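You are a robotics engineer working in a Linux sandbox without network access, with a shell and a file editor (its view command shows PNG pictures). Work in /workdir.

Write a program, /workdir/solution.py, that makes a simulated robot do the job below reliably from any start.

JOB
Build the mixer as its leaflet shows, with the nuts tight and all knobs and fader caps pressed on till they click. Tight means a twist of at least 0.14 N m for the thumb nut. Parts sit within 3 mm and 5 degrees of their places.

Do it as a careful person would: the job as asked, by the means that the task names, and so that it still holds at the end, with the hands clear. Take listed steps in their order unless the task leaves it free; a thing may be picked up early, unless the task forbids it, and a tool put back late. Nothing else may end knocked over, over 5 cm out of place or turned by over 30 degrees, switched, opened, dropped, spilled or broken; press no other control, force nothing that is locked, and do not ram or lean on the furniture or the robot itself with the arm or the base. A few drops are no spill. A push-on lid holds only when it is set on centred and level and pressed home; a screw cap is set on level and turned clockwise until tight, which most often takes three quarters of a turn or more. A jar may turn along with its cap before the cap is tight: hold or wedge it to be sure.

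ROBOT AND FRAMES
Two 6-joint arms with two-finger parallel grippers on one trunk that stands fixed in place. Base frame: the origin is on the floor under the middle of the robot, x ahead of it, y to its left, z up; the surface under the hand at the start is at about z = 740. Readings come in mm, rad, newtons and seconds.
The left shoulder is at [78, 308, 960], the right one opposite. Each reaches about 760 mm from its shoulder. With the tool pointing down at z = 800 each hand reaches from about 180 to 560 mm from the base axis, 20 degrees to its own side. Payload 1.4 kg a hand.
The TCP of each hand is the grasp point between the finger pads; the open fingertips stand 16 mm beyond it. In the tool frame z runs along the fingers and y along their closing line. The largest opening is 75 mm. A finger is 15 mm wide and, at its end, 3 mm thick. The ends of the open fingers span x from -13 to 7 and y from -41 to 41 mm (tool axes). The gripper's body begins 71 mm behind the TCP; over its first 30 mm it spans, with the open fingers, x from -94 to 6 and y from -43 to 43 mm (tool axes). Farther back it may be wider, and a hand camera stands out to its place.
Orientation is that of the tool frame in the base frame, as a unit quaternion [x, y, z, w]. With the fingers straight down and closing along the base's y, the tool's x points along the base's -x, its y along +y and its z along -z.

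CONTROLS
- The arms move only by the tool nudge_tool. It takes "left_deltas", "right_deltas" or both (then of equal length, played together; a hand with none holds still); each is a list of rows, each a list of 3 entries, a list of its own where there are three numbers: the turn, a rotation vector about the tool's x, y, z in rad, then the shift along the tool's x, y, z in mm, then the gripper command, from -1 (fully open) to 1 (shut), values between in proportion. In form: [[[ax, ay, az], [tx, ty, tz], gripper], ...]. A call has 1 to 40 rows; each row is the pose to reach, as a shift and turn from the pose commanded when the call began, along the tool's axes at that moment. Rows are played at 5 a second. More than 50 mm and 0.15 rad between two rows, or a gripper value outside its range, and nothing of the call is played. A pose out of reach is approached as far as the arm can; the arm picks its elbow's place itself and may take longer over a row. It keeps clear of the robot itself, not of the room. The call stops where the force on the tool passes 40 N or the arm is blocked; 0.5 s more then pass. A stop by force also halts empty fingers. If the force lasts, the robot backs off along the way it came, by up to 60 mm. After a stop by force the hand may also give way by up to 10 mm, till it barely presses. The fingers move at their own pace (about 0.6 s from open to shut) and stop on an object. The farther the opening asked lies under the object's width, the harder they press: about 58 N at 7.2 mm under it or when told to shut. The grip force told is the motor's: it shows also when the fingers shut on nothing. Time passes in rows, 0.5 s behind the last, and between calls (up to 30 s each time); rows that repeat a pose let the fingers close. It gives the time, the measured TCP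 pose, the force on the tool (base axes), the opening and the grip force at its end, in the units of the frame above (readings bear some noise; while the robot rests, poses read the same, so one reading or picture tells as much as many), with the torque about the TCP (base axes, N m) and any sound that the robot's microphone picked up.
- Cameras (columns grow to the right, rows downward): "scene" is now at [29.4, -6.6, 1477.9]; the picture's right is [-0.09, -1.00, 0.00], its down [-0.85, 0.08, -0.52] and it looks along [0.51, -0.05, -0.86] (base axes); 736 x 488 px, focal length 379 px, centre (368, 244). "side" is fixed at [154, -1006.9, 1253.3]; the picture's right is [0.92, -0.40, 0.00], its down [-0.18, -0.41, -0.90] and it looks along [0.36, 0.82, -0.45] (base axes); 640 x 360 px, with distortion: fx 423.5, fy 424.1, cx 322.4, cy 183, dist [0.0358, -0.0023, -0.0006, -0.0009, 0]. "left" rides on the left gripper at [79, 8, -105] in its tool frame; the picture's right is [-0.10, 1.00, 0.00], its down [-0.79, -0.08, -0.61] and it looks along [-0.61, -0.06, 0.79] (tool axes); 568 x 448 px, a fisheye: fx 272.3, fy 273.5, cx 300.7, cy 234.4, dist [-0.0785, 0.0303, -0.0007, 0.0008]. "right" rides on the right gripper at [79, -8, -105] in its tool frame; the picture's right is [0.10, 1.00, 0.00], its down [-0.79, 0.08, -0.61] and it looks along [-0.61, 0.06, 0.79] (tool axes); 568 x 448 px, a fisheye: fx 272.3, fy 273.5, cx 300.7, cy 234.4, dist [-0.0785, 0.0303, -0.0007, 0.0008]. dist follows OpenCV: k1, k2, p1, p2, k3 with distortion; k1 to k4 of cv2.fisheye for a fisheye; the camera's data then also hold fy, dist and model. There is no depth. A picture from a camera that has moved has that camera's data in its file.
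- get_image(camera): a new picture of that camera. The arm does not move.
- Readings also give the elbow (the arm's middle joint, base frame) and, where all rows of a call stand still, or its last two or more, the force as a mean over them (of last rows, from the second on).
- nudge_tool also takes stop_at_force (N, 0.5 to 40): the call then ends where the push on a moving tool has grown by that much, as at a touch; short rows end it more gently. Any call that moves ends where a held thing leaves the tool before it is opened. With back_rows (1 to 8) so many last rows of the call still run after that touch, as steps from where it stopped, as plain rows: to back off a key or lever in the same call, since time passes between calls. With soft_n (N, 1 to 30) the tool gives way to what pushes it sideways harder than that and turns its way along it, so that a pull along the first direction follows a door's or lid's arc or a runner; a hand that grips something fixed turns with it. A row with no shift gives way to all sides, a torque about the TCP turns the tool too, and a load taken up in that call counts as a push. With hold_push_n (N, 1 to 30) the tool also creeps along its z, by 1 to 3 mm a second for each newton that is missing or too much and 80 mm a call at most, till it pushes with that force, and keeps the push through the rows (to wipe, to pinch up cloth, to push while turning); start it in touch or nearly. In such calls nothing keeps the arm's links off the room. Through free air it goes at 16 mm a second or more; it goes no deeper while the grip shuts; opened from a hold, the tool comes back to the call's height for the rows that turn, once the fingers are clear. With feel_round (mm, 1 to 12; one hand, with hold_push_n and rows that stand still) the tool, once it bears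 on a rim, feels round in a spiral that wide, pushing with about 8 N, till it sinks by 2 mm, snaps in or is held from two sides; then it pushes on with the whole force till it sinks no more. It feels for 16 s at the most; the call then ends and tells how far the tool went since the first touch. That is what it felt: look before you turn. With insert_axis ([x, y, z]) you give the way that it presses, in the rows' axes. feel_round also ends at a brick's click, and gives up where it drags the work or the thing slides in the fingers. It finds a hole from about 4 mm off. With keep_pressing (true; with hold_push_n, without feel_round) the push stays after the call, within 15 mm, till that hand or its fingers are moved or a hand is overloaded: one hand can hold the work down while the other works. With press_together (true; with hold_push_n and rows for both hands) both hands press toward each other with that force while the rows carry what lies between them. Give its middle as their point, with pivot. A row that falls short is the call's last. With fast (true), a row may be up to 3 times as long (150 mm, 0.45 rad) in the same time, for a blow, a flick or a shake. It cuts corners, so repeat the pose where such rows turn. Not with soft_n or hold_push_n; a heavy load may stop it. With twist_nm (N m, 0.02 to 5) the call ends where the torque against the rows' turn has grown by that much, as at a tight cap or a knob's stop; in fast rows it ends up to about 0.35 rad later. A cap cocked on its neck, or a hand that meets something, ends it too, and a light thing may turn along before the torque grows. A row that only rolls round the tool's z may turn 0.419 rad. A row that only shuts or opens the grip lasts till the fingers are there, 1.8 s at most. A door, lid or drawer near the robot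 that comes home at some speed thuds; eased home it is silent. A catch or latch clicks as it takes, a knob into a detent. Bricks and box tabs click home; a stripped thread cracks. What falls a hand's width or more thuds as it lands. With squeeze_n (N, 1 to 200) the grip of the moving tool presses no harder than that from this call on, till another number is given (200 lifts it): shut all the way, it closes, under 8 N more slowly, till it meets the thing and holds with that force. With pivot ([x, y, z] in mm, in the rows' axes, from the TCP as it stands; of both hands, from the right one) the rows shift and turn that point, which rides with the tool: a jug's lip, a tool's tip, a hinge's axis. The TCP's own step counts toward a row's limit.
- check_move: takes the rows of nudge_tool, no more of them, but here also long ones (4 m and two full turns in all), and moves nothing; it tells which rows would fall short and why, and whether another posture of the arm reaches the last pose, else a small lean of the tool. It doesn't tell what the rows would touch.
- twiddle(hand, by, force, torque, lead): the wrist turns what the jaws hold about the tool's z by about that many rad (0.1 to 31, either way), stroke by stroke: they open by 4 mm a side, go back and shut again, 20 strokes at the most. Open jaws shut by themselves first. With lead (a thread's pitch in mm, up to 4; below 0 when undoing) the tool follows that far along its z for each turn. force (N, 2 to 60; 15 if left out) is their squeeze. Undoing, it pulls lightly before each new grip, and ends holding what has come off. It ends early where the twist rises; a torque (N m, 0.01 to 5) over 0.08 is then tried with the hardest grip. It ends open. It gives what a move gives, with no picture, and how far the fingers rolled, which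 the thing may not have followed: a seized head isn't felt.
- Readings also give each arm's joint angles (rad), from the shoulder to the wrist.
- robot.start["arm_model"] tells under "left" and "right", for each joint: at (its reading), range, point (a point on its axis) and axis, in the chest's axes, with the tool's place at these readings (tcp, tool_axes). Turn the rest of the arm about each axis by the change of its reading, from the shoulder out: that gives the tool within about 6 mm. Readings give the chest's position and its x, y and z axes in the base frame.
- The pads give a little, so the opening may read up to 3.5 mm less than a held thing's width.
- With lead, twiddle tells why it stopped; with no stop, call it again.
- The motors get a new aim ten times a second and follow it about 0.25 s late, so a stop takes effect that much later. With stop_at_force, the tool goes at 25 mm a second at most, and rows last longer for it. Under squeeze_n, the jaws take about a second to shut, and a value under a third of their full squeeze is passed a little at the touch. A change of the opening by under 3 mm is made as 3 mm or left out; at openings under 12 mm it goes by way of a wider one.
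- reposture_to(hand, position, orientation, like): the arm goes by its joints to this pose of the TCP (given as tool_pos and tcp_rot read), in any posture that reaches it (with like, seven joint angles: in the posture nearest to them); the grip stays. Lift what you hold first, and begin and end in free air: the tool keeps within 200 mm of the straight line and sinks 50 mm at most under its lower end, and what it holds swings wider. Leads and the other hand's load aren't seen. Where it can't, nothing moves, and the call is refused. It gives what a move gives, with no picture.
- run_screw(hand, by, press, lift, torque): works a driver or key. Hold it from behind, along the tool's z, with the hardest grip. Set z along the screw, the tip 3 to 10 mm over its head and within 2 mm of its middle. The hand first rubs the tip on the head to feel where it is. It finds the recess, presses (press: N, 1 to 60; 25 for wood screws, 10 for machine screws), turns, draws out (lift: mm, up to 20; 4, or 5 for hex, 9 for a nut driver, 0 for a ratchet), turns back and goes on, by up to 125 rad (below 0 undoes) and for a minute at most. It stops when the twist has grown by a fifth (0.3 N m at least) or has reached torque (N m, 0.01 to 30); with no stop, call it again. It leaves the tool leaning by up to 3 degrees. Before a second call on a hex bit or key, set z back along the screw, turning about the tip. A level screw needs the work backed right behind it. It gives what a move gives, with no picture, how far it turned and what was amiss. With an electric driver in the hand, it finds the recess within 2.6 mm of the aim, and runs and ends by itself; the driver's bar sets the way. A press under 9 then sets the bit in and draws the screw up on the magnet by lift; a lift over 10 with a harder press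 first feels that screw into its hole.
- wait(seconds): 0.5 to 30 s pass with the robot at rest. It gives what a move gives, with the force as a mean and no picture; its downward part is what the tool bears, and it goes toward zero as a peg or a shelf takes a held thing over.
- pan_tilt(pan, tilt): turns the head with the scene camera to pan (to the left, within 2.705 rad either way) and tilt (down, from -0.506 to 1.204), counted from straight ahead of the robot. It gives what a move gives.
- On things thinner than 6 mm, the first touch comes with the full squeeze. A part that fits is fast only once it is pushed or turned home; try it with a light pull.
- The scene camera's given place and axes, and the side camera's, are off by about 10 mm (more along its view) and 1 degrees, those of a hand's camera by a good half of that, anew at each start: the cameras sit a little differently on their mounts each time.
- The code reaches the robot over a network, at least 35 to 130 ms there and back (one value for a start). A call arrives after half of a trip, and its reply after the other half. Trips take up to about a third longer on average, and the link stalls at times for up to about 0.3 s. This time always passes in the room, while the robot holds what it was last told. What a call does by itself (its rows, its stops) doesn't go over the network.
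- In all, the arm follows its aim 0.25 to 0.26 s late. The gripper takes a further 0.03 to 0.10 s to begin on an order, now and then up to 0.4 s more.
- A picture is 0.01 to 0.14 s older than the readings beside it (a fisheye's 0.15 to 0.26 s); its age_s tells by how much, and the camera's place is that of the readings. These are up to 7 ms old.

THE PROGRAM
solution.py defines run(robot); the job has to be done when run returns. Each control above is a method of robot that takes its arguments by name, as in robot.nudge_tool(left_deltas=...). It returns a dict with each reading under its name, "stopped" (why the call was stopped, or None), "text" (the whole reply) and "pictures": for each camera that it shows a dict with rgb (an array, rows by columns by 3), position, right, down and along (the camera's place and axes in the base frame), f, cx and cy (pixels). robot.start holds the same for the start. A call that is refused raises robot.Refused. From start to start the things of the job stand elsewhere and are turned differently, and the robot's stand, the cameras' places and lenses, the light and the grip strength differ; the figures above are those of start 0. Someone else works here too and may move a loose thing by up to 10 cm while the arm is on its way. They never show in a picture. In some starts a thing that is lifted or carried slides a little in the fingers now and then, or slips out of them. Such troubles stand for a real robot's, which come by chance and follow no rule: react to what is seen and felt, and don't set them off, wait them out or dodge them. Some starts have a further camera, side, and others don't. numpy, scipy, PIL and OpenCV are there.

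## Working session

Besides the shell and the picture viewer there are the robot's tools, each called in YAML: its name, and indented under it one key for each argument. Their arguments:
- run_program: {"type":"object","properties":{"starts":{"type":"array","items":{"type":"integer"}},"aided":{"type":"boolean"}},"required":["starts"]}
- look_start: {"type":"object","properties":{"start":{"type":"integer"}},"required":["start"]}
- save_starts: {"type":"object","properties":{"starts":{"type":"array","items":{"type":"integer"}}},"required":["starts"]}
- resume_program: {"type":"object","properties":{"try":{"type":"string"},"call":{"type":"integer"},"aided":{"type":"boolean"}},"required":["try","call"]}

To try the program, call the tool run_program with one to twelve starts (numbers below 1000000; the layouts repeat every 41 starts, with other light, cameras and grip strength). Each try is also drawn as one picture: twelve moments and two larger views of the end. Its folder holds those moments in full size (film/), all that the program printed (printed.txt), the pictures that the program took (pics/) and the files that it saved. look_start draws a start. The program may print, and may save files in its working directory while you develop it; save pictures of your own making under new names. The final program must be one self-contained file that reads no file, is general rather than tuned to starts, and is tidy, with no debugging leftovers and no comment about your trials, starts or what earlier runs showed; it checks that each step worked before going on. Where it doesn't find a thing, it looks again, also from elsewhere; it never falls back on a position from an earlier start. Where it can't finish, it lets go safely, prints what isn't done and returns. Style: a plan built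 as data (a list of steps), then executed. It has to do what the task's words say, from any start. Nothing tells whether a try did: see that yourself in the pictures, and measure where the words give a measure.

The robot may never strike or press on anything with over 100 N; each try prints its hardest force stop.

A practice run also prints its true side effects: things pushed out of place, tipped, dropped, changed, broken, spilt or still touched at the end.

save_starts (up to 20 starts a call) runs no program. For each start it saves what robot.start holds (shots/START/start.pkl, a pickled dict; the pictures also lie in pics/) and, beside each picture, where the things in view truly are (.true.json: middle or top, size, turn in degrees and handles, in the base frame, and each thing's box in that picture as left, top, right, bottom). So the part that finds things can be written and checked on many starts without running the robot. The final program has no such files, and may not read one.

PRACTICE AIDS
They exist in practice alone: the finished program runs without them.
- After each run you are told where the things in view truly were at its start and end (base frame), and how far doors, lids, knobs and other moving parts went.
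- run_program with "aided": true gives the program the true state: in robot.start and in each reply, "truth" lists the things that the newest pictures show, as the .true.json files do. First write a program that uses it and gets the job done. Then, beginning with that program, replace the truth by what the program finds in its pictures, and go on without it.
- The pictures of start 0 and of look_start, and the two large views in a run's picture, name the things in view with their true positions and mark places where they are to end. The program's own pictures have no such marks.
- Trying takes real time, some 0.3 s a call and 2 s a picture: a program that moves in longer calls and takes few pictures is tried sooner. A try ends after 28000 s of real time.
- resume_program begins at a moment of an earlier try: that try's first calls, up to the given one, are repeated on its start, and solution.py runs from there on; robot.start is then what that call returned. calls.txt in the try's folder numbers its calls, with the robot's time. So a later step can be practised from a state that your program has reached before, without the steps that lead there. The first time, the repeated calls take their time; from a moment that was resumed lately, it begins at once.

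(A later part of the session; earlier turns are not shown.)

```bash
cd /workdir; cat src/f_bench.py; cat src/e_views.py
```

```text
# ---------------------------------------------------------------- what is known of the bench

TALL, BODY_FRONT = 400.0, 158.0
MAIN_SLOT = 2  # of the rack
# Where the hands look from: x, y (mirrored for the right hand), z, yaw and tilt in degrees.
OUTLOOKS = ((350, 410, 950, 0, 0), (500, 420, 950, 5, 20), (400, 330, 970, 10, 18), (430, 240, 950, -30, 20),
            (470, 130, 920, 10, 24), (350, 120, 930, -10, 2), (390, 70, 940, -12, 20))
PARKING = (330, 410, 950, 0, 0)
FAIR_FIT = {"case": 0.5, "rack": 0.52, "plate": 0.6, "card": 0.52}  # the least share of a thing's edges that a picture must show


def outlook(arm, x, y, z, yaw, tilt):
    return arm.within_reach(hand_pose((x, y * arm.side, z), yaw * arm.side * DEG, tilt * DEG))


def agreed(sightings):
    """The parts that several sightings add up to."""
    def support(part, radius):
        return sum(other.weight for other in sightings if other.kind == part.kind and norm(other.place - part.place) < radius)

    parts = []
    for part in sorted(sightings, key=lambda part: -support(part, 16) - support(part, 5) - part.weight):
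        if all(norm(other.place - part.place) > 20 + 8 * (support(part, 5) < 0.5) for other in parts):
            parts.append(Part(part.kind, part.pose, support(part, 16)))
    return parts


class Bench:
    """Where things are, how far the mixer is built, and where there is room."""

    def __init__(self, rig):
        self.rig, self.calibration = rig, rig.calibration
        self.racked, self.carded, self.closed = set(range(4)), set(), False
        self.fitted, self.parts = [], []
        self.table = self.low = None
        self.stray = None  # the pose of a card that is neither in the rack nor fitted
        self.chance = np.random.default_rng(0)

    def things(self):
        return ["case", "rack"] + ([] if self.closed else ["plate"])

    def place(self, thing):
        return self.stray if thing == "card" else self.calibration.place(thing)

    @property
    def main_is_out(self):
        return MAIN_SLOT not in self.racked and 3 not in self.carded

    def model(self, thing, without=None):
        if thing == "plate":
            return plate_model()
        if thing == "rack":
            return rack_model() + [s for k in self.racked for s in card_model(k == MAIN_SLOT, RACK_SLOTS[k], RACK_FLOOR)]
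        if self.closed:
            return closed_model() + [s.at(seat.home) for seat in self.fitted if seat is not without for s in PART_MODELS[seat.kind]]
        return case_model() + [s for k in self.carded for s in card_model(k == 3, COLUMNS[k], CASE_FLOOR)]

    def scene(self, without=()):
        strays = [] if self.stray is None or "card" in without else [(stray_model(self.main_is_out), self.stray)]
        return [(self.model(thing), self.place(thing)) for thing in self.things() if thing not in without] + strays

    def fit(self, view, thing, guess, slide=30):
        others = [view.fingers, *view.held] + [(solids, inv(view.camera) @ T) for solids, T in self.scene(self.things())]
        return locate(view.picture, self.model(thing) + GROUND, inv(view.camera) @ guess, LOOSE, others, slide)

    def fit_stray(self, view, guess, slide=8):
        others = [(solids, inv(view.camera) @ T) for solids, T in self.scene(["card"]) + [(GROUND, on_table(0, 0))]]
        return locate(view.picture, stray_model(self.main_is_out), inv(view.camera) @ guess, (0.1, 0.15, 0.1, 6, 6, 6),
                      [view.fingers, *others], slide, 0, 0, 2)

    def likely_strays(self, views):
        """The views that show most of a stray card's colours, and poses of it that climbed towards those colours."""
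        marks = card_marks(self.main_is_out)
        board = next(iter(marks))
        scene = [([s for s in solids if not 1.1 < s.colours[0, 0] / s.colours[0, 1] < 2], T) for solids, T in self.scene()]
        images = {view: view.evidence(marks, scene) for view in views}
        areas = {view: view.on_grid(images[view][board] > 0.5, 25) * self.table * (norm(GRID - view.camera[:2, 3], axis=-1) < 450)
                 for view in views}
        views = sorted(views, key=lambda view: -areas[view].sum())[:5]
        likelihood = sum(areas[view] for view in views).ravel().astype(float) + 1e-9

        def scores(poses):
            total = 0
            for (tint, points), view in itertools.product(marks.items(), views):
                pixels = view.pixels_of((poses @ np.c_[points, np.ones(len(points))].T)[:, :3].swapaxes(1, 2)).astype(np.float32)
                total += cv2.remap(images[view][tint], pixels, None, cv2.INTER_LINEAR).mean(1) * (1 if tint == board else 0.4)
            return total

        count, middle = 20000, shift(z=18)
        places = GRID.reshape(-1, 2)[self.chance.choice(len(likelihood), count, p=likelihood / likelihood.sum())]
        turns = Rotation.from_euler("ZXY", self.chance.uniform(-1, 1, (count, 3)) * (180, 15, 110), degrees=True)
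        poses = twists(np.c_[turns.as_rotvec(), places, TABLE + self.chance.uniform(0, 60, count)]) @ inv(middle)
        poses = poses[np.argsort(-scores(poses))[:200]]
        for size in np.geomspace(1, 0.15, 24):
            steps = self.chance.normal(0, size, (12, len(poses), 6)) * (0.12, 0.4, 0.12, 7, 12, 7)
            steps[0] = 0
            trials = poses @ middle @ twists(steps) @ inv(middle)
            poses = trials[scores(trials.reshape(-1, 4, 4)).reshape(12, -1).argmax(0), np.arange(len(poses))]
        distinct = []
        for T in poses[np.argsort(-scores(poses))]:
            if len(distinct) < 5 and all(abs(apply(T - other, [(0, -80, 0), (0, 80, 0), (0, 0, 60)])).max() > 14 for other in distinct):
                distinct.append(T)
        return views[:3], distinct

    def find_stray(self, views):
        """The pose of the missing card, be it fallen over or back in a slot."""
        views, guesses = self.likely_strays(views)
        guesses += [self.place("rack") @ shift(x, 0, RACK_FLOOR) for k, x in enumerate(RACK_SLOTS) if k not in self.racked]
        guesses += [self.place("case") @ shift(COLUMNS[len(self.carded)], 0, CASE_FLOOR)]
        trials = []
        for guess in guesses:
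            fits = {view: self.fit_stray(view, guess) for view in views}
            best = max(views, key=lambda view: fits[view].merit)
            trials.append((sum(max(fit.quality - 0.35, 0) * fit.merit for fit in fits.values()), fits[best], best))
        _, fit, view = max(trials, key=lambda trial: trial[0])
        found = view.camera @ fit.pose
        sunk = TABLE - min(apply(found, solid.corners)[:, 2].min() for solid in card_model(self.main_is_out))
        if fit.quality < FAIR_FIT["card"] or sunk > 15:
            raise Trouble("the missing card is not to be seen")
        return shift(z=max(sunk, 0)) @ found

    def learn(self, view, thing, fit):
        return self.calibration.learn(thing, view.reading, view.arm.side, inv(view.arm.tool_in_camera) @ fit.pose)

    def search(self, views, thing, rival=None):
        """Finds a large thing anywhere in the pictures and notes its place; gives its view and fit."""
        mark = {"case": ("pale", (125, 90), 50) if self.closed else ("green", (122, 86), 20),
                "rack": ("wood", (88, 83), 12), "plate": ("pale", (125, 90), 2)}[thing]
        rectangles = sorted(((*view.best_rectangle(*mark), view) for view in views), key=lambda r: -r[0])
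        for score, T, view in rectangles[:3]:
            turns = np.arange(0, 360, 90 if thing == "rack" else 180) * DEG
            fits = [self.fit(view, thing, T @ pose(about_z(turn)), 25) for turn in turns if score > 0.15]
            fits = [fit for fit in fits + [rival] if fit and fit.quality > FAIR_FIT[thing] + 0.06 * (fit is not rival)
                    and len(fit.outline) > 100 and lean_of(view.camera @ fit.pose) < 12 * DEG and abs((view.camera @ fit.pose)[2, 3] - TABLE) < 35]
            if fits:
                fit = max(fits, key=lambda f: f.quality + view.likeness(self.model(thing), f.pose))
                if not self.learn(view, thing, fit):
                    self.calibration.put(thing, view.camera @ fit.pose, 60)
                    if not self.learn(view, thing, fit):
                        continue
                return view, fit
        return None

    def sight(self, view, thing):
        """The pose of a large thing in a view, be it where it was expected or not."""
        if thing == "card":
            fit = self.fit_stray(view, self.stray, 20)
            if fit.quality < 0.7 * FAIR_FIT[thing]:  # from close by, much of it lies in the hand's shadow
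                raise Trouble("the card is not where it was")
            self.stray = view.camera @ fit.pose
            return self.stray
        self.calibration.loosen(thing, 0.4)
        fit = self.fit(view, thing, self.place(thing), 20)
        if fit.quality < FAIR_FIT[thing] + 0.12 or not self.learn(view, thing, fit):
            found = self.search([view], thing, fit)
            if found is None:
                raise Trouble(f"the {thing} is not where it was")
            fit = found[1]
        return view.camera @ fit.pose

    def survey(self):
        """Looks the table over with both hands, from other places each time, and maps it."""
        views, (left, right) = [], self.rig.arms
        for places in zip(OUTLOOKS, OUTLOOKS[::-1]):
            aside = self.chance.uniform(-1, 1, 5) * (25, 25, 10, 10, 3) * (self.table is not None)
            reply = self.rig.move({arm: [outlook(arm, *(place + aside))] for arm, place in zip((left, right), places)}, 0, rest=3)
            if reply["stopped"]:
                raise Trouble("an arm was stopped while looking round")
            views += [View(left), View(right)]
        left.move(outlook(left, *PARKING))
        self.take_in(views)

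    def take_in(self, views):
        """Makes the map anew from a round of pictures."""
        riding = [(part.kind, inv(self.place("case")) @ part.pose) for part in self.parts if part.pose[2, 3] > TABLE + 30]
        self.stray = None
        for thing in self.things():
            found = self.search(views, thing)
            if found is None:
                raise Trouble(f"the {thing} is not to be seen")
            for view in sorted(views, key=lambda v: v.arm is not found[0].arm):
                if view is not found[0] and self.shows(view, thing):
                    fit = self.fit(view, thing, self.place(thing))
                    if fit.quality > 0.7 and len(fit.outline) > 150:
                        self.learn(view, thing, fit)
        self.map_table(views)
        if len(self.racked) + len(self.carded) < len(COLUMNS):
            self.stray = self.find_stray(views)
        self.parts = agreed([part for view in views for part in view.parts(self.scene(), self.table)])
        self.parts += [Part(kind, self.place("case") @ T) for kind, T in riding]

    def notice(self, view):
        """Brings the loose parts that a view shows up to date, and gives them."""
        noticed = []
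        for seen in view.parts(self.scene(), self.table):
            nearest = min(self.parts, key=lambda part: norm(part.place - seen.place), default=None)
            if nearest is None or norm(nearest.place - seen.place) > 20:
                if seen.weight > 1.5:
                    self.parts.append(seen)
                    noticed.append(seen)
            elif nearest.kind == seen.kind and seen.weight > 1.5 and nearest not in noticed:
                nearest.pose = seen.pose
                noticed.append(nearest)
        return noticed

    def shows(self, view, thing):
        corners = apply(self.place(thing), [(x, y, 20) for x in (-90, 0, 90) for y in (-70, 0, 70)])
        return view.picture.shows(view.pixels_of(corners)).sum() >= 7 and norm(corners[4] - view.camera[:3, 3]) < 520

    def map_table(self, views):
        """Marks the table's top, and all room on it and before it that has nothing tall in it."""
        bare = sum(view.on_grid(view.masks["table"] & ~view.covered(), 0) for view in views) > 0.8
        bare = cv2.morphologyEx(bare.astype(np.uint8), cv2.MORPH_OPEN, disc(8))
        known = bare | (self.relief(self.scene(), np.zeros(bare.shape, np.float32)) > 0)
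        labels, stats = cv2.connectedComponentsWithStats(cv2.morphologyEx(known, cv2.MORPH_CLOSE, disc(45)))[1:3]
        low = labels == 1 + stats[1:, cv2.CC_STAT_AREA].argmax()
        hull = cv2.convexHull(np.argwhere(low & bare)[:, ::-1].astype(np.int32))
        self.table = cv2.fillConvexPoly(np.zeros_like(bare), hull, 1) > 0
        for arm in self.rig.arms:
            arm.table_side = (GRID[self.table & (GRID[..., 0] < 560)][:, 1] * arm.side).max()
        low |= ~np.logical_or.accumulate(low) & low.any(0)
        self.low = (cv2.morphologyEx(low.astype(np.uint8), cv2.MORPH_CLOSE, disc(10)) > 0) & (GRID[..., 0] > BODY_FRONT)

    def obstacles(self, without=()):
        """The relief of everything on the bench, a little wider than it is."""
        parts = [(PART_MODELS[part.kind], part.pose) for part in self.parts if part not in without and "parts" not in without]
        return cv2.dilate(self.relief(self.scene(without) + parts), disc(CELL))

    def relief(self, scene, heights=None):
        """The height of what stands on each cell of the grid."""
        heights = np.where(self.low, 0, TALL).astype(np.float32) if heights is None else heights
        for corners in sorted((apply(T, s.corners) for solids, T in scene for s in solids), key=lambda c: c[:, 2].max()):
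            outline = cv2.convexHull(np.round((corners[:, 1::-1] - GRID_CORNER[::-1]) / CELL * 16).astype(np.int32))
            cv2.fillConvexPoly(heights, outline, float(corners[:, 2].max() - TABLE), shift=4)
        return heights


# ---------------------------------------------------------------- what a hand camera sees on the table

CELL, GRID_CORNER = 2.5, np.array([100.0, -800.0])
GRID = GRID_CORNER + CELL * np.moveaxis(np.indices((350, 620)), 0, -1)
# Colours as they differ from the table's: the range of hue (degrees) and of strength, in log ratios.
TINTS = {"blue": (105, 165, 0.2, 9), "red": (-28, 10, 0.45, 9), "yellow": (-96, -54, 0.38, 9), "wood": (-62, -38, 0.4, 9),
         "green": (-165, -115, 0.35, 9), "teal": (165, 195, 0.22, 9), "pale": (-85, -25, 0.1, 0.4), "table": (0, 361, -1, 0.075)}


def disc(radius):
    return cv2.getStructuringElement(cv2.MORPH_ELLIPSE, (2 * int(radius / CELL) + 1,) * 2)


def cells(points):
    index = np.round((points[..., :2] - GRID_CORNER) / CELL).astype(int)
    return tuple(np.moveaxis(np.clip(index, 0, np.array(GRID.shape[:2]) - 1), -1, 0))


class Part:
    """A nut, knob or cap that stands loose on the table."""

    def __init__(self, kind, T, weight=1.0):
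        self.kind, self.pose, self.weight = kind, T, weight

    @property
    def place(self):
        return self.pose[:2, 3]


class View:
    """A hand camera's picture, placed in the room by the newest calibration."""

    def __init__(self, arm):
        self.arm, self.picture = arm, arm.picture()
        self.reading, self.fingers, self.held = arm.reading, arm.fingers(), arm.carried()
        logs = np.log(cv2.GaussianBlur(self.picture.rgb.astype(np.float32), (0, 0), 0.8) + 10)
        self.light, tint = np.exp(logs.max(-1)), logs[..., ::2] - logs[..., 1:2]
        if arm.table_tint is None:
            tints = self.on_grid(np.dstack([tint, self.light]), 0, GRID[100:240:2, 120:520:2]).reshape(-1, 3)
            counts, *edges = np.histogram2d(*tints[tints[:, 2] > 55, :2].T, 30, [[-0.3, 0.06], [-0.12, 0.24]])
            peak = np.unravel_index(cv2.GaussianBlur(counts, (0, 0), 1).argmax(), counts.shape)
            arm.table_tint = np.array([edge[k:k + 2].mean() for edge, k in zip(edges, peak)])
        self.tint = tint - arm.table_tint
        hue, strength = np.arctan2(self.tint[..., 1], self.tint[..., 0]) / DEG, norm(self.tint, axis=-1)
        self.masks = {name: ((hue - a) % 360 < b - a) & (c < strength) & (strength < d) for name, (a, b, c, d) in TINTS.items()}
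        self.masks["table"] &= self.light > 42
        self.masks["pale"] &= self.light > 100

    @property
    def tool(self):
        return self.arm.rig.calibration.true_pose(self.reading, self.arm.side)

    @property
    def camera(self):
        return self.tool @ inv(self.arm.tool_in_camera)

    def pixels_of(self, points):
        return self.picture.project(apply(inv(self.camera), points))

    def on_grid(self, image, height, grid=GRID):
        """An image of the picture's size, laid onto the level plane at a height over the table."""
        pixels = self.pixels_of(np.dstack([grid, np.full(grid.shape[:2], TABLE + height)]))
        pixels = np.where(self.picture.shows(pixels)[..., None], pixels, -9).astype(np.float32)
        return cv2.remap(image.astype(np.float32), pixels[..., 0], pixels[..., 1], cv2.INTER_LINEAR)

    def covered(self, scene=()):
        """The pixels that show the fingers, something of the scene, or nothing of use."""
        pixels = np.moveaxis(np.indices(self.light.shape)[::-1, 1::3, 1::3], 0, -1)
        bodies = [self.fingers, *self.held] + [(solids, inv(self.camera) @ T) for solids, T in scene]
        hit = cast(bodies, self.picture.rays(pixels.reshape(-1, 2)))[1].reshape(pixels.shape[:2]) >= 0
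        hit = (hit | ~self.picture.shows(pixels)).astype(np.uint8)
        return cv2.dilate(cv2.resize(hit, self.light.shape[::-1], interpolation=cv2.INTER_NEAREST), np.ones((3, 3))) > 0

    def best_rectangle(self, tint, half, height):
        """The score and pose of the rectangle on the table that a colour fills best."""
        inside, table = (self.on_grid(self.masks[name], height, GRID[::2, ::2]) for name in (tint, "table"))
        offsets = (np.moveaxis(np.indices((75, 75)), 0, -1) - 37) * 2 * CELL
        trials = []
        for yaw in np.arange(0, 180, 7.5) * DEG:
            beyond = (abs(offsets @ about_z(yaw)[:2, :2]) - half).max(-1)
            core, ring = (beyond < 0) * 1.0, ((beyond > 0) & (beyond < 25)) * 1.0
            scores = sum(cv2.filter2D(image, -1, kernel, borderType=cv2.BORDER_CONSTANT)
                         for image, kernel in ((inside, core - 2 * ring), (table, 0.3 * ring - core))) / core.sum()
            trials.append((scores.max(), on_table(*GRID[::2, ::2].reshape(-1, 2)[scores.argmax()], yaw)))
        return max(trials, key=lambda trial: trial[0])

    def evidence(self, tints, scene):
        """For each tint an image that is high where it shows beside a scene's things, and low where table or rack is bare."""
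        free = ~self.covered(scene)
        bare = self.masks["table"] | self.masks["wood"]
        return {tint: cv2.GaussianBlur(((self.masks[tint] - 0.5 * bare) * free).astype(np.float32), (0, 0), 1.5) for tint in tints}

    def likeness(self, solids, T):
        """How well the picture's reds and greens agree with those of a model at T in the camera's frame."""
        pixels = np.moveaxis(np.indices(self.light.shape)[::-1, ::2, ::2], 0, -1).reshape(-1, 2)
        pixels = pixels[self.picture.shows(pixels)]
        colour, index, _ = cast([(solids, T), self.fingers, *self.held], self.picture.rays(pixels))
        own = (index >= 0) & (index < len(solids)) & (colour[:, 0] > 0)
        if own.sum() < 50:
            return 0.0
        redness = np.log((colour[own, 0] + 10) / (colour[own, 1] + 10))
        return np.corrcoef(redness, self.tint[pixels[own, 1], pixels[own, 0], 0])[0, 1]

    def fit_part(self, kind, T):
        """Fits a part that stands on the table near T."""
        spread = (1e-3, 1e-3, 0.5 if kind == "cap" else 1e-3, 20, 20, 0.5)
        return Fit(self.picture, PART_MODELS[kind] + GROUND, inv(self.camera) @ T, spread, [self.fingers],
                   reaches=(5, 3, 2, 2), spacing=2.0)

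    def find_part(self, kind, T):
        """The pose of a part that stands within a finger's width or two of T, or None."""
        camera, cap = self.camera, kind == "cap"
        solids = PART_MODELS[kind] + (GROUND if T[2, 3] < TABLE + 30 else PLATE_GROUND)

        def grounded(seen):
            ray = seen[:3, 3] + 9 * UP - camera[:3, 3]
            return pose(about_z(yaw_of(seen)), camera[:3, 3] + ray * (T[2, 3] + 9 - camera[2, 3]) / ray[2] - 9 * UP)

        starts = likely_poses(self.picture, solids, inv(camera) @ T, [self.fingers], 28, 20 * DEG * cap, 0, 4)
        fits = [Fit(self.picture, solids, inv(camera) @ grounded(near), (1e-3, 1e-3, 0.5 if cap else 1e-3, 20, 20, 6),
                    [self.fingers], reaches=(5, 3, 2, 2), spacing=2.0) for near in [T] + [camera @ start for start in starts]]
        fits = [fit for fit in fits if fit.quality > 0.55 and self.is_coloured_like(kind, fit.pose)]
        return grounded(camera @ max(fits, key=lambda fit: fit.merit).pose) if fits else None

    def is_coloured_like(self, kind, T):
        """Whether the picture has a part's colour where that part would be at T in the camera's frame."""
        points = [(x, y, z) for x in (-5, 0, 5) for y in (-5, 0, 5) for z in (4, 8, 12)]
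        pixels = self.picture.project(apply(T, points))
        rows, columns = np.round(pixels[self.picture.shows(pixels)]).astype(int).T[::-1]
        counts = {name: self.masks[name][rows, columns].sum() for name in ("red", "blue", "yellow")}
        own = "yellow" if kind == "nut" else kind
        return counts[own] > 8 if own in counts else max(counts.values()) < 6

    def has_even_top(self, place):
        """Whether a yellow part has the evenly lit top of a knob, and not the gleam and the hole of a nut."""
        patch = np.array([(x, y, 0) for x in range(-4, 5) for y in range(-4, 5) if x * x + y * y <= 20])
        colours = self.picture.colours(self.pixels_of(place + 18 * UP + patch[::2, None] + patch)) + 10
        light, blueness = colours.sum(-1), np.log(colours[..., 2] / colours[..., 1]).mean(1) - self.arm.table_tint[1]
        return (light.std(1) / light.mean(1) + np.maximum(blueness + 0.35, 0)).min() < 0.065

    def parts(self, scene, table):
        """The loose parts in the picture. scene: the large things; table: the cells of the table's top."""
        camera, free = self.camera, ~self.covered(scene)
        coloured = self.masks["red"] | self.masks["blue"] | self.masks["yellow"]
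        plain = ~self.masks["table"] & ~cv2.dilate(coloured.astype(np.uint8), np.ones((5, 5))).astype(bool)
        found = []
        for tint, mask in [(name, self.masks[name]) for name in ("red", "blue", "yellow")] + [("plain", plain)]:
            mask = cv2.morphologyEx((mask & free).astype(np.uint8), cv2.MORPH_OPEN, np.ones((2, 2)))
            for contour in cv2.findContours(mask, cv2.RETR_CCOMP, cv2.CHAIN_APPROX_SIMPLE)[0]:
                if cv2.contourArea(contour) < 700:
                    cv2.drawContours(mask, [cv2.convexHull(contour) if tint == "yellow" else contour], -1, 1, -1)
            depth = cv2.GaussianBlur(cv2.distanceTransform(mask, cv2.DIST_L2, 5), (0, 0), 1)
            peaks = np.argwhere((depth > 2) & (depth == cv2.dilate(depth, np.ones((9, 9)))))
            for row, column in sorted(peaks, key=lambda peak: -depth[tuple(peak)]):
                ray = camera[:3, :3] @ self.picture.rays((column, row))
                distance = (TABLE + 8 - camera[2, 3]) / min(ray[2], -0.01)
                spot, scale = camera[:3, 3] + distance * ray, distance / self.picture.focal[0]
                radius = (depth[row, column] + 0.8) * scale
                if distance > 620 or not 5 < radius < 20 or not table[cells(spot)]:
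                    continue
                angles = np.arange(24) * np.pi / 12
                ring = (column, row) + np.c_[np.cos(angles), np.sin(angles)] * (radius + 10) / scale
                ring = np.round(ring[self.picture.shows(ring)]).astype(int).T[::-1]
                if self.masks["table"][tuple(ring)].sum() >= 9 and all(norm(p.place - spot[:2]) > 14 for p in found):
                    found += self.name_part(tint, radius, spot, distance)
        return found

    def name_part(self, tint, radius, spot, distance):
        """The part, if any, that fits a round blob of a tint."""
        if tint == "yellow":
            trials = [("yellow" if self.has_even_top(spot - 8 * UP) else "nut", 0)]
        elif tint == "plain":
            trials = [("black", 0)] if radius > 11.7 else [("cap", yaw * DEG) for yaw in range(0, 180, 30)]
        else:
            trials = [(tint, 0)]
        fits = [(kind, self.fit_part(kind, on_table(*spot[:2], yaw))) for kind, yaw in trials]
        kind, fit = max(fits, key=lambda named: named[1].merit)
        T = levelled(self.camera @ fit.pose)
        sure = fit.quality > (0.3 if kind == "nut" else 0.5)
        return [Part(kind, T, (0.5 + fit.quality / 2) * (300 / distance) ** 3)] if sure else []
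```

```bash
cd /workdir; cat src/g_planning.py
```

```text
# ---------------------------------------------------------------- choosing grips, places and ways

TILTS = np.arange(0, 53, 4) * DEG
STEEPEST_FIT = 33 * DEG  # a hand that leans more cannot see whether a part is over its pin
FACING = -90 * DEG  # the mixer's yaw when its faders are nearest to the robot
CASE_HALF, PLATE_HALF = (137, 91), (125, 90)
CASE_BERTH, PLATE_BERTH = 31.0, 20.0  # a part that stands nearer to one of them cannot be taken
OVER_PARTS, OVER_CASE = 45.0, 104.0  # heights at which the faceplate is carried
WIDTHS = {"nut": (19,), "red": (17,), "blue": (17,), "yellow": (17,), "black": (28,), "cap": (24, 13)}
CARD_WIDTHS = {False: (6, 13), True: (0.4, 4)}  # what the fingers read on a channel card and on the main card
PIN_OPENING = 15.0  # of fingers that are to take a card by a shaft or its lever
FINGER_HEIGHTS = {"nut": 2.8, "cap": 3.5}  # of the fingertips over a part's foot; knobs are held higher


def turned(angles):
    return np.array([pose(about_z(angle)) for angle in angles])


def pinch(tilt, height=0.0):
    """The tool pose that leans towards +x with its fingertips over the origin, their lowest corner at height."""
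    ahead = 6 * max(0, np.tan(tilt - 20 * DEG))
    return hand_pose((ahead, 0, height + 6 * abs(np.sin(tilt))), 0, tilt) @ shift(-1.2, 0, -16)


def hand_points(opening):
    """Points on the outside of the fingers, the gripper's body and its camera, in the tool's frame."""
    zs, *columns = np.array(FINGER)[::-1].T
    points = []
    for z, s in itertools.product((16, 10, 3, -5, -14, -24, -35, -48, -60), SIGNS):
        x0, x1, _, thickness = (np.interp(z, zs, column) for column in columns)
        margin = 0.14 * max(0, -14 - z)
        xs = np.linspace(x0 - margin, x1 + margin, 3 if z > -20 else 5)
        points += [(x, s * (opening / 2 + y), z) for x in xs for y in (0, thickness + margin)]
    points += itertools.product(np.linspace(-97, 9, 7), np.linspace(-46, 46, 7), [-68])
    points += itertools.product([-100], np.linspace(-46, 46, 7), (-66, -84, -102))
    points += itertools.product((-97, -62, -27, 9), (-46, -15, 15, 46), [-150])
    points += [(x, y, z) for x, z in ((66, -115), (80, -104), (93, -94), (112, -119)) for y in (-24, 0, 24)]
    return np.array(points + [(x, 0, -100) for x in (25, 40, 55)], float)


def clearance(poses, opening, relief):
    """How high the hand stays over a relief, for one tool pose or many."""
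    points = hand_points(opening) @ np.swapaxes(poses[..., :3, :3], -1, -2) + poses[..., None, :3, 3]
    return (points[..., 2] - TABLE - relief[cells(points)]).min(-1)


def awkwardness(arm, poses, lift):
    """A cost, in degrees of tilt, for tool poses that are to be left or reached from `lift` mm above."""
    margin = np.minimum(ease(poses, arm.side), ease(shift(z=lift) @ poses, arm.side))
    roll = backward(poses, arm.side)[..., 5]
    costs = 8 * (1 - np.cos(roll - arm.rig.favourite_roll)) + 40 * np.maximum(0.1 - margin, 0)
    return np.where((margin > 0) & (arm.room_aside(poses) > 35), costs, np.inf)


class Grips:
    """Every way in which an arm can hold a small part at T, by tilt, yaw and width, with its cost."""

    def __init__(self, arm, kind, T, relief, lift):
        self.arm, self.widths = arm, WIDTHS[kind]
        yaws = np.arange(0, 360, 90 if kind == "cap" else 15) * DEG + (90 * DEG if kind == "cap" else 0)
        holds = turned(yaws) @ np.array([pinch(tilt, FINGER_HEIGHTS.get(kind, 5.0)) for tilt in TILTS])[:, None]
        self.holds = holds.reshape(len(TILTS), -1, len(self.widths), 4, 4)[:, :, ::-1]
        self.costs = awkwardness(arm, T @ self.holds, lift)
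        for k, width in enumerate(self.widths):
            costs = self.costs[..., k]
            usable = np.isfinite(costs)
            costs[usable] += np.where(clearance(T @ self.holds[:, :, k][usable], width + 12, relief) > 0.5, 0, np.inf)

    def best(self, tilt, k):
        return self.holds[tilt, self.costs[tilt, :, k].argmin(), k]

    def room(self):
        """For each grip on a round part, how far (rad) the hand can turn clockwise from it."""
        usable = np.isfinite(self.costs)
        steps = np.logical_and.accumulate([np.roll(usable, k, 1) for k in range(usable.shape[1])]).sum(0)
        return np.maximum(steps - 1, 0) * 2 * np.pi / usable.shape[1]


class Transfer:
    """The cheapest way to take a part with one set of grips and leave it with another."""

    def __init__(self, start, end):
        costs = start.costs.min(1) + end.costs.min(1) + TILTS[:, None] / DEG
        tilt, k = np.unravel_index(costs.argmin(), costs.shape)
        self.arm, self.cost, self.width = start.arm, costs[tilt, k], start.widths[k]
        self.take, self.leave = start.best(tilt, k), end.best(tilt, k)


def face_holds(main):
    """Holds on a card's two faces from above, in which it can be pushed into a slot."""
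    return np.array([shift(y=0 if main else -17) @ pose(about_z(90 * DEG)) @ pinch(tilt, 21.5) for tilt in TILTS[4:]])


def pin_holds(main):
    """Holds on a card's shafts and lever, which can be had when it lies flat, and a cost for each."""
    pins = [(y, 53) for y in shaft_rows(main)] + [(FADER_ROW, 50)] * (not main)
    choices = list(itertools.product(pins, (0, 180), range(-40, 41, 10), (-90, -75, -60, -48, -41, 46, 52, 60, 75, 90, 105)))
    holds = [shift(0, *pin) @ hand_pose((0, 0, 0), (half + skew) * DEG, tilt * DEG) @ shift(-1.2, 0, -12.5)
             for pin, half, skew, tilt in choices]
    return np.array(holds), np.array([abs(skew) + abs(y) / 4 for (y, _), _, skew, _ in choices])


def hold_costs(arm, places, holds, opening, relief, berth=20, lift=40):
    """The cost of each hold on a card at each place; the fingertips may bear on what it lies on."""
    poses = places[:, None] @ holds
    tilts = np.arccos(np.clip(-poses[..., 2, 2], -1, 1)) / DEG
    rows = awkwardness(arm, poses, lift) + np.where(tilts < 63, np.maximum(tilts - 40, 0), np.inf)
    relief = np.maximum(relief, cv2.dilate(relief * (relief > 35) * (relief < TALL), disc(berth)))
    for place, row in zip(places, rows):
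        usable = np.isfinite(row)
        row[usable] += np.where(clearance(place @ holds[usable], opening, relief) > -2.5, 0, np.inf)
    return rows


def rim(half, step=14):
    """Points on and within the outline of a rectangle."""
    xs, ys = (np.linspace(-h, h, int(2 * h / step) + 2) for h in half)
    return np.array([(x, y, 0, 1) for x in xs for y in ys if abs(x) == xs[-1] or abs(y) == ys[-1] or x in xs[::4] and y in ys[::4]])


def under(poses, half, image):
    """An image's values under a rectangle, for each of its poses."""
    return image[cells(rim(half) @ np.swapaxes(poses, -1, -2))]


def outside(poses, half, points):
    """How far points lie outside a rectangle, for each of its poses."""
    local = (np.reshape(points, (-1, 2)) - poses[..., None, :2, 3]) @ poses[..., :2, :2]
    return (abs(local) - half).max(-1)


def glide(start, end, turn):
    """Poses along a straight way on which a thing turns evenly by an angle."""
    way = end[:3, 3] - start[:3, 3]
    parts = np.linspace(0, 1, int(max(norm(way) / 12, abs(turn) / (4 * DEG))) + 2)
    return np.array([pose(about_z(part * turn) @ start[:3, :3], start[:3, 3] + part * way) for part in parts])


def turns_between(start, end):
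    short = wrap(yaw_of(end) - yaw_of(start))
    return short, short - np.copysign(2 * np.pi, short)


class Planner:
    """Works out moves on the bench's map."""

    def __init__(self, bench):
        self.bench, self.arms = bench, bench.rig.arms

    def transfer(self, part, goal, lift=25):
        """The best way for either arm to carry a part straight to a goal."""
        relief = self.bench.obstacles([part])
        return min((Transfer(Grips(arm, part.kind, part.pose, relief, 8), Grips(arm, part.kind, goal, relief, lift))
                    for arm in self.arms), key=lambda transfer: transfer.cost)

    def seat_grips(self, arm, seat, relief):
        """The grips with which an arm can put a part on its seat and, if it is a nut, begin to turn it."""
        grips = Grips(arm, seat.kind, self.bench.place("case") @ seat.home, relief, 30)
        if seat.kind == "nut":
            grips.costs = np.where(grips.room() > 0.7, grips.costs - 5 * np.minimum(grips.room(), 2), np.inf)
        # Looking in over a corner, the camera sees too little of the faceplate past the fingers.
        grips.costs += 60 * np.maximum(np.cross(UP, grips.holds[..., :3, 1]) @ seat.home[:3, 3] / 135 - 0.5, 0)
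        grips.costs[TILTS > STEEPEST_FIT] = np.inf
        return grips

    def fitting(self, seat):
        """The loose part that is easiest to put on a seat, and its transfer."""
        ends = [self.seat_grips(arm, seat, self.bench.obstacles()) for arm in self.arms]
        options = [(part, Transfer(Grips(end.arm, part.kind, part.pose, self.bench.obstacles([part]), 8), end))
                   for part in self.bench.parts if part.kind == seat.kind for end in ends]
        if not options:
            raise Trouble(f"no {seat.kind} part is to be seen")
        return min(options, key=lambda option: option[1].cost)

    def stroke(self, seat):
        """The arm, the hold and the angle of the clockwise stroke that runs a nut down soonest."""
        home, relief, options = self.bench.place("case") @ seat.home, self.bench.obstacles(), []
        relief[norm(GRID - home[:2, 3], axis=-1) < 16] = PLATE_TOP
        for arm in self.arms:
            grips = Grips(arm, "nut", home, relief, 30)
            for tilt, holds, room in zip(TILTS, grips.holds, grips.room()):
                options.append((min(room.max(), 4) - 2 * tilt, arm, holds[room.argmax(), 0], room.max()))
        _, arm, hold, angle = max(options, key=lambda option: option[0] + 9 * (option[3] > 0.5))
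        if angle < 0.5:
            raise Trouble("there is no room to turn the nut")
        return arm, hold, angle

    def poke(self, top):
        """The arm and the pose of shut fingers that press most squarely on a place on the mixer."""
        holds = turned(np.arange(0, 360, 15) * DEG) @ np.array([pinch(tilt) for tilt in TILTS])[:, None]
        costs = np.array([awkwardness(arm, self.bench.place("case") @ top @ holds, 30) + TILTS[:, None] / DEG for arm in self.arms])
        arm, tilt, yaw = np.unravel_index(costs.argmin(), costs.shape)
        return self.arms[arm], holds[tilt, yaw]

    def rake(self, part, arms):
        """The arm and the tool poses with which shut fingers, laid on their side, bear on a far part and slide it closer."""
        corners, relief = np.vstack([solid.corners for solid in PART_MODELS[part.kind]]), self.bench.obstacles([part])
        wide = cv2.dilate(relief, disc(14))
        choices = range(10, -9, -2), (0, 12, -12, 24, -24), range(50, 67, 2), (98, -98, 90, -90), arms
        for beyond, aside, tilt, roll, arm in itertools.product(*choices):
            out = part.place - ARM_BASE[:2] * [1, arm.side]
            start = on_table(*part.place, np.arctan2(out[1], out[0]) + aside * DEG)
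            far_edge = apply(inv(start) @ part.pose, corners)[:, 0].max()
            hold = hand_pose((far_edge + beyond, 0, corners[:, 2].max()), 0, tilt * DEG) @ pose(about_z(roll * DEG), (0, 0, -16))
            way = np.array([start @ shift(-back) for back in range(0, 50, 8)])
            reached = ease(way @ hold, arm.side).min() > 0
            if reached and clearance(way @ hold, 0, relief).min() > 2 and not wide[cells(way[:, :3, 3])].any():
                return arm, way @ hold
        raise Trouble(f"the {part.kind} part is out of reach")

    def spot_for(self, arm):
        """A free place on the table where a hand can stand the part that it holds."""
        held, relief = arm.pose @ arm.load.pose, self.bench.obstacles()
        for spot in self.spots(Part(arm.load.kind, held)):
            places = spot @ turned(np.arange(0, 360, 15) * DEG)
            poses = places @ inv(arm.load.pose)
            costs = awkwardness(arm, poses, 25) + np.where(clearance(shift(z=4) @ poses, arm.opening + 14, relief) > 0, 0, np.inf)
            if np.isfinite(costs.min()):
                return places[costs.argmin()]
        raise Trouble(f"there is no room to put the {arm.load.kind} part down")

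    def low_way(self, arm, goal):
        """The way on which a hand takes its part to a goal no higher than it must, so that a slip does little harm."""
        way, relief = np.array(arm.way_to(goal, 0, 18)[:-1]), self.bench.obstacles()
        feet = (way @ arm.load.pose)[:, :3, 3]
        below = np.maximum(cv2.dilate(relief, disc(22))[cells(feet)], 18)
        lifts = 8 - np.minimum(feet[:, 2] - TABLE - below, clearance(way, arm.opening, cv2.dilate(relief, disc(6))))
        heights = np.minimum(way[:, 2, 3] - TABLE + np.maximum(lifts, 0), CRUISE)
        heights = np.lib.stride_tricks.sliding_window_view(np.pad(heights, 1), 3).max(1)
        return [arm.raised(T, height) for T, height in zip(way, heights)] + [goal]

    def spots(self, part, keep_clear=lambda places: True):
        """Places on the table where a part can stand well away from all else, handiest first."""
        taken = (self.bench.obstacles([part]) > 0) | ~self.bench.table & ~self.bench.low
        room, inland = (cv2.distanceTransform(mask.astype(np.uint8), cv2.DIST_L2, 5)[::6, ::6] * CELL
                        for mask in (~taken, self.bench.table))
        places = GRID[::6, ::6]
        reach = np.min([norm(places - ARM_BASE[:2] * [1, arm.side], axis=-1) for arm in self.arms], 0)
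        costs = 0.5 * np.maximum(reach, 440) + 0.1 * norm(places - part.place, axis=-1) + 0.15 * inland - 2 * np.minimum(room, 42)
        costs += 0.5 * np.maximum(BODY_FRONT + 150 - places[..., 0], 0)
        good = (room > 27) & (inland > 24) & (reach > 220)
        places, costs = places[good], costs[good]
        costs = np.where(keep_clear(places), costs, np.inf)
        return [on_table(*places[k], FACING) for k in np.argsort(costs) if np.isfinite(costs[k])]

    def in_the_way(self, path, half, margin):
        near = outside(path, half, [part.place for part in self.bench.parts]).reshape(len(path), -1).min(0) < margin
        return [part for part, hit in zip(self.bench.parts, near) if hit]

    def passable(self, path, half, relief, height=0.0):
        """Whether a thing can follow a path; the first bit of it may be as tight as its place is."""
        far = norm((path - path[0])[:, :2] @ [*half, 0, 1], axis=1) > 25
        return (under(path[far], np.add(half, 6), relief) <= height).all()

    def case_way(self):
        """The path on which the case gets to the handiest free place; None if it stands well enough."""
        bench, relief = self.bench, self.bench.obstacles(["case", "parts"])
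        now, places = bench.place("case"), [part.place for part in bench.parts]
        goals = np.array([on_table(x, y, FACING) for x in range(410, 620, 10) for y in range(-90, 91, 10)])
        goals = goals[(under(goals, np.add(CASE_HALF, 12), relief) == 0).all(-1) & under(goals, CASE_HALF, bench.table).all(-1)]
        if len(goals) == 0:
            raise Trouble("there is no room for the case")

        def distance(T):
            return np.maximum(T[..., 0, 3], 425) + 0.6 * abs(T[..., 1, 3])

        def overhangs(T):
            return ~under(T, np.subtract(CASE_HALF, 25), bench.table).all(-1)

        slack = 60 if bench.carded else 40
        if distance(now) < distance(goals).min() + slack and abs(wrap(yaw_of(now) - FACING)) < 12 * DEG and not overhangs(now):
            return None
        for goal in goals[np.argsort(distance(goals) + 5 * (outside(goals, CASE_HALF, places) < CASE_BERTH).sum(-1))][:40]:
            turns = turns_between(now, goal)
            paths = [glide(now, goal, turns[0])] if abs(turns[0]) < 60 * DEG else []
            if not (paths and self.passable(paths[0], CASE_HALF, relief)):
                paths = []
                pivots = [goal[:3, 3] + (dx, dy, 0) for dx in (0, 25, 50, 75) for dy in (0, -30, 30, -60, 60)] + [now[:3, 3]]
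                for pivot, turn in itertools.product(pivots, turns):
                    if abs(turn) < 200 * DEG and pivot[0] < 525 and abs(pivot[1]) < 100:
                        first, second = (pose(T[:3, :3], pivot) for T in (now, goal))
                        paths.append(np.vstack([glide(now, first, 0), glide(first, second, turn), glide(second, goal, 0)]))
            paths = [path for path in paths if self.passable(path, CASE_HALF, relief)]
            if paths:
                return min(paths, key=lambda path: len(path) + 6 * len(self.in_the_way(path, CASE_HALF, CASE_BERTH)) + 2 * overhangs(path).sum())
        raise Trouble("there is no way for the case")

    def case_grips(self, path):
        """For each arm its tool poses along as much of the path as the two can drag the case in one go."""
        relief, beyond, closed = self.bench.obstacles(["parts"]), self.bench.obstacles(["parts", "case"]), self.bench.closed
        points = [(x, -15, PLATE_FOOT + 18) for x in (-HANDLE_X, HANDLE_X)] if closed else [(x, y, PLATE_FOOT + 2.7) for x, y in STUDS]
        tracks = (path @ np.c_[points, np.ones(len(points))].T)[:, :3].transpose(2, 0, 1)
        options = []
        for arm in self.arms:
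            yaws = [wrap(yaw_of(path[0]) - FACING, np.pi)] if closed else np.array([0, -15, -30]) * arm.side * DEG
            holds = (turned(yaws) @ np.array([pinch(tilt) for tilt in TILTS])[:, None]).reshape(-1, 4, 4)
            options.append([])
            for track in tracks:
                poses = np.array([shift(*point) for point in track]) @ holds[:, None]
                usable = np.isfinite(awkwardness(arm, poses[:, 0], 25)) & (closed | (clearance(poses[:, 0], 22, relief) > 0))
                usable = usable[:, None] & (ease(poses, arm.side) > 0) & (clearance(poses, 22, beyond) > 0)
                usable = np.logical_and.accumulate(usable, 1).sum(1)
                best = (usable * holds[:, 2, 2] ** 2).argmax()
                options[-1].append(poses[best, :usable[best]])
        pairs = []
        for left, right in itertools.permutations(range(len(points)), 2):
            span = tracks[left] - tracks[right]
            apart = np.logical_and.accumulate((span[:, 1] > 110) & (norm(span, axis=1) > 200)).sum()
            count = min(apart, len(options[0][left]), len(options[1][right]))
            pairs.append((count, norm(tracks[left, 0] - tracks[right, 0]) - max(tracks[left, 0, 0], tracks[right, 0, 0]), left, right))
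        count, _, left, right = max(pairs)
        if count < min(3, len(path)):
            raise Trouble("the case is out of reach")
        return dict(zip(self.arms, (options[0][left][:count], options[1][right][:count])))

    def card_grip(self, main, start, end):
        """The arm and the hold with which a card gets from one place to another."""
        holds = face_holds(main)
        costs = np.array([awkwardness(arm, start @ holds, 65) + awkwardness(arm, end @ holds, 65) + TILTS[4:] / DEG
                          for arm in self.arms])
        if not np.isfinite(costs).any():
            raise Trouble("the card is out of reach")
        arm, hold = np.unravel_index(costs.argmin(), costs.shape)
        return self.arms[arm], holds[hold]

    def card_rests(self, arm, relief):
        """The poses in which a card can stand on the table near an arm, or lie there on either face."""
        stands = np.array([on_table(x, y * arm.side, yaw * DEG)
                           for x in range(340, 700, 40) for y in range(-20, 700, 40) for yaw in range(0, 360, 20)])
        room = cv2.distanceTransform(((relief == 0) & self.bench.table).astype(np.uint8), cv2.DIST_L2, 5) * CELL
        stands = stands[under(stands, (5, 55), room).min(-1) > 42]
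        return np.vstack([stands] + [stands @ pose(rotation([0, -s * 90 * DEG, 0]), (30 * s, 0, CARD_LYING)) for s in SIGNS])

    def rest_for_card(self, arm):
        """A free place on the table where a hand can leave the card that it holds."""
        relief = self.bench.obstacles()
        rests = self.card_rests(arm, relief)
        costs = hold_costs(arm, rests, inv(arm.load.pose)[None], arm.opening + 12, relief)[:, 0]
        if not np.isfinite(costs).any():
            raise Trouble("there is no room to put the card down")
        return rests[(costs + self.bench.chance.uniform(0, 5, len(costs))).argmin()]

    def stray_leg(self, end):
        """A stray card's next move on its way to `end`: the arm, the hold, and where it is set down, if it must be.

        A fallen card is taken by a pin and stood on its foot; if no hand can do that where it lies, it is laid elsewhere.
        """
        bench, relief, options = self.bench, self.bench.obstacles(["card"]), []
        now, faces, (pins, effort) = bench.stray[None], face_holds(bench.main_is_out), pin_holds(bench.main_is_out)
        for arm in self.arms:
            finish = awkwardness(arm, end @ faces, 65) + TILTS[4:] / DEG
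            direct = hold_costs(arm, now, faces, 22, relief, 4, 55)[0] + finish
            options.append((direct.min(), arm, faces[direct.argmin()], None))
            taking, rests = hold_costs(arm, now, pins, PIN_OPENING, relief, 4)[0] + effort, self.card_rests(arm, relief)
            if np.isfinite(direct.min()) or not np.isfinite(taking).any() or len(rests) == 0:
                continue
            holding = hold_costs(arm, rests, pins, PIN_OPENING, relief) + 2 * effort * (rests[:, 2, 2:3] > 0.5)
            by_rest = (hold_costs(arm, rests, faces, 26, relief, lift=55) + finish).min(1)
            for _ in range(2):
                by_rest = np.minimum(by_rest, (holding + effort + (holding + by_rest[:, None]).min(0)).min(1) + 150)
            costs = taking + holding + by_rest[:, None]
            rest, hold = np.unravel_index(costs.argmin(), costs.shape)
            options.append((costs[rest, hold] + 150, arm, pins[hold], rests[rest]))
        cost, *leg = min(options, key=lambda option: option[0])
        if not np.isfinite(cost):
            raise Trouble("no hand can take the card where it lies")
        return leg

    def plate_leg(self, arm):
        """The plate's next move: the hold, the path over the table and the height at which it is followed."""
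        bench = self.bench
        now, seat = bench.place("plate"), bench.place("case") @ shift(z=PLATE_FOOT)
        ends = list(itertools.product((-HANDLE_X, HANDLE_X), SIGNS))
        lifts = np.array([shift(x, 32 * s) @ pose(about_z(-s * 90 * DEG)) @ pinch(tilt, 5)
                          for x, s in ends for tilt in TILTS[:11]])
        drags = np.array([shift(x, 22 * s, HANDLE_Z) @ pose(rotation([0, lean * DEG, 0]) @ about_z(-s * 90 * DEG))
                          @ hand_pose((0, 0, 0), 0, tilt) @ shift(0, 0, -5)
                          for x, s in ends for lean in range(-50, 51, 10) for tilt in TILTS[::2].tolist() + [TILTS[-1]]])
        relief, around_it = bench.obstacles(["plate", "parts"]), bench.obstacles(["plate"])
        lifts_now, drags_now = (awkwardness(arm, now @ holds, lift) + np.arccos(-holds[:, 2, 2]) / DEG / 2
                                + np.where(clearance(now @ holds, 28, around_it) > 0, 0, np.inf)
                                for holds, lift in ((lifts, 45), (drags, 5)))
        onto_case = np.where(lifts[:, 0, 3] * arm.side < 0, awkwardness(arm, seat @ lifts, 45), np.inf)
        direct = lifts_now + onto_case
        for hold, turn in itertools.product(lifts[np.argsort(direct)[:np.isfinite(direct).sum()]], turns_between(now, seat)):
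            path = glide(now, bench.place("case"), turn)
            if (ease(shift(z=45) @ path @ hold, arm.side) > 0).all() and self.passable(path, PLATE_HALF, relief, OVER_CASE):
                return hold, path, OVER_CASE
        goals = np.array([on_table(x, y * arm.side, yaw * DEG)
                          for x in range(360, 700, 30) for y in range(210, 540, 30) for yaw in range(0, 360, 15)])
        goals = goals[(under(goals, np.add(PLATE_HALF, 18), relief) == 0).all(-1) & under(goals, PLATE_HALF, bench.table).all(-1)]
        clutter = 60 * (outside(goals, PLATE_HALF, [part.place for part in bench.parts]) < 28).sum(-1)
        holding = awkwardness(arm, goals[:, None] @ lifts, 70) + np.arccos(-lifts[:, 2, 2]) / DEG / 2
        by_hold = onto_case
        for _ in range(4):
            by_goal = (holding + by_hold).min(1) + clutter + 100
            by_hold = np.minimum(by_hold, (holding + by_goal[:, None]).min(0))
        by_goal += norm(goals[:, :2, 3] - now[:2, 3], axis=1) / 10
        drags, drags_now = drags[np.isfinite(drags_now)], drags_now[np.isfinite(drags_now)]
        costs = np.hstack([holding + lifts_now, awkwardness(arm, goals[:, None] @ drags, 5) + drags_now + 60]) + by_goal[:, None]
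        legs, holds = [], np.vstack([lifts, drags])
        for goal, hold in zip(*np.unravel_index(np.argsort(costs, axis=None)[:3000], costs.shape)):
            if not np.isfinite(costs[goal, hold]) or legs and costs[goal, hold] > min(legs)[0]:
                break
            height = OVER_PARTS if hold < len(lifts) else 0.0
            for turn in turns_between(now, goals[goal]):
                path = glide(now, goals[goal], turn)
                if (ease(shift(z=height) @ path @ holds[hold], arm.side) > 0).all() and self.passable(path, PLATE_HALF, relief):
                    swept = 0 if height else 60 * len(self.in_the_way(path, PLATE_HALF, PLATE_BERTH)) + abs(turn) / DEG / 3
                    legs.append((costs[goal, hold] + swept, len(legs), holds[hold], path, height))
        if not legs:
            raise Trouble("there is no way to bring the faceplate within reach")
        return min(legs)[2:]
```

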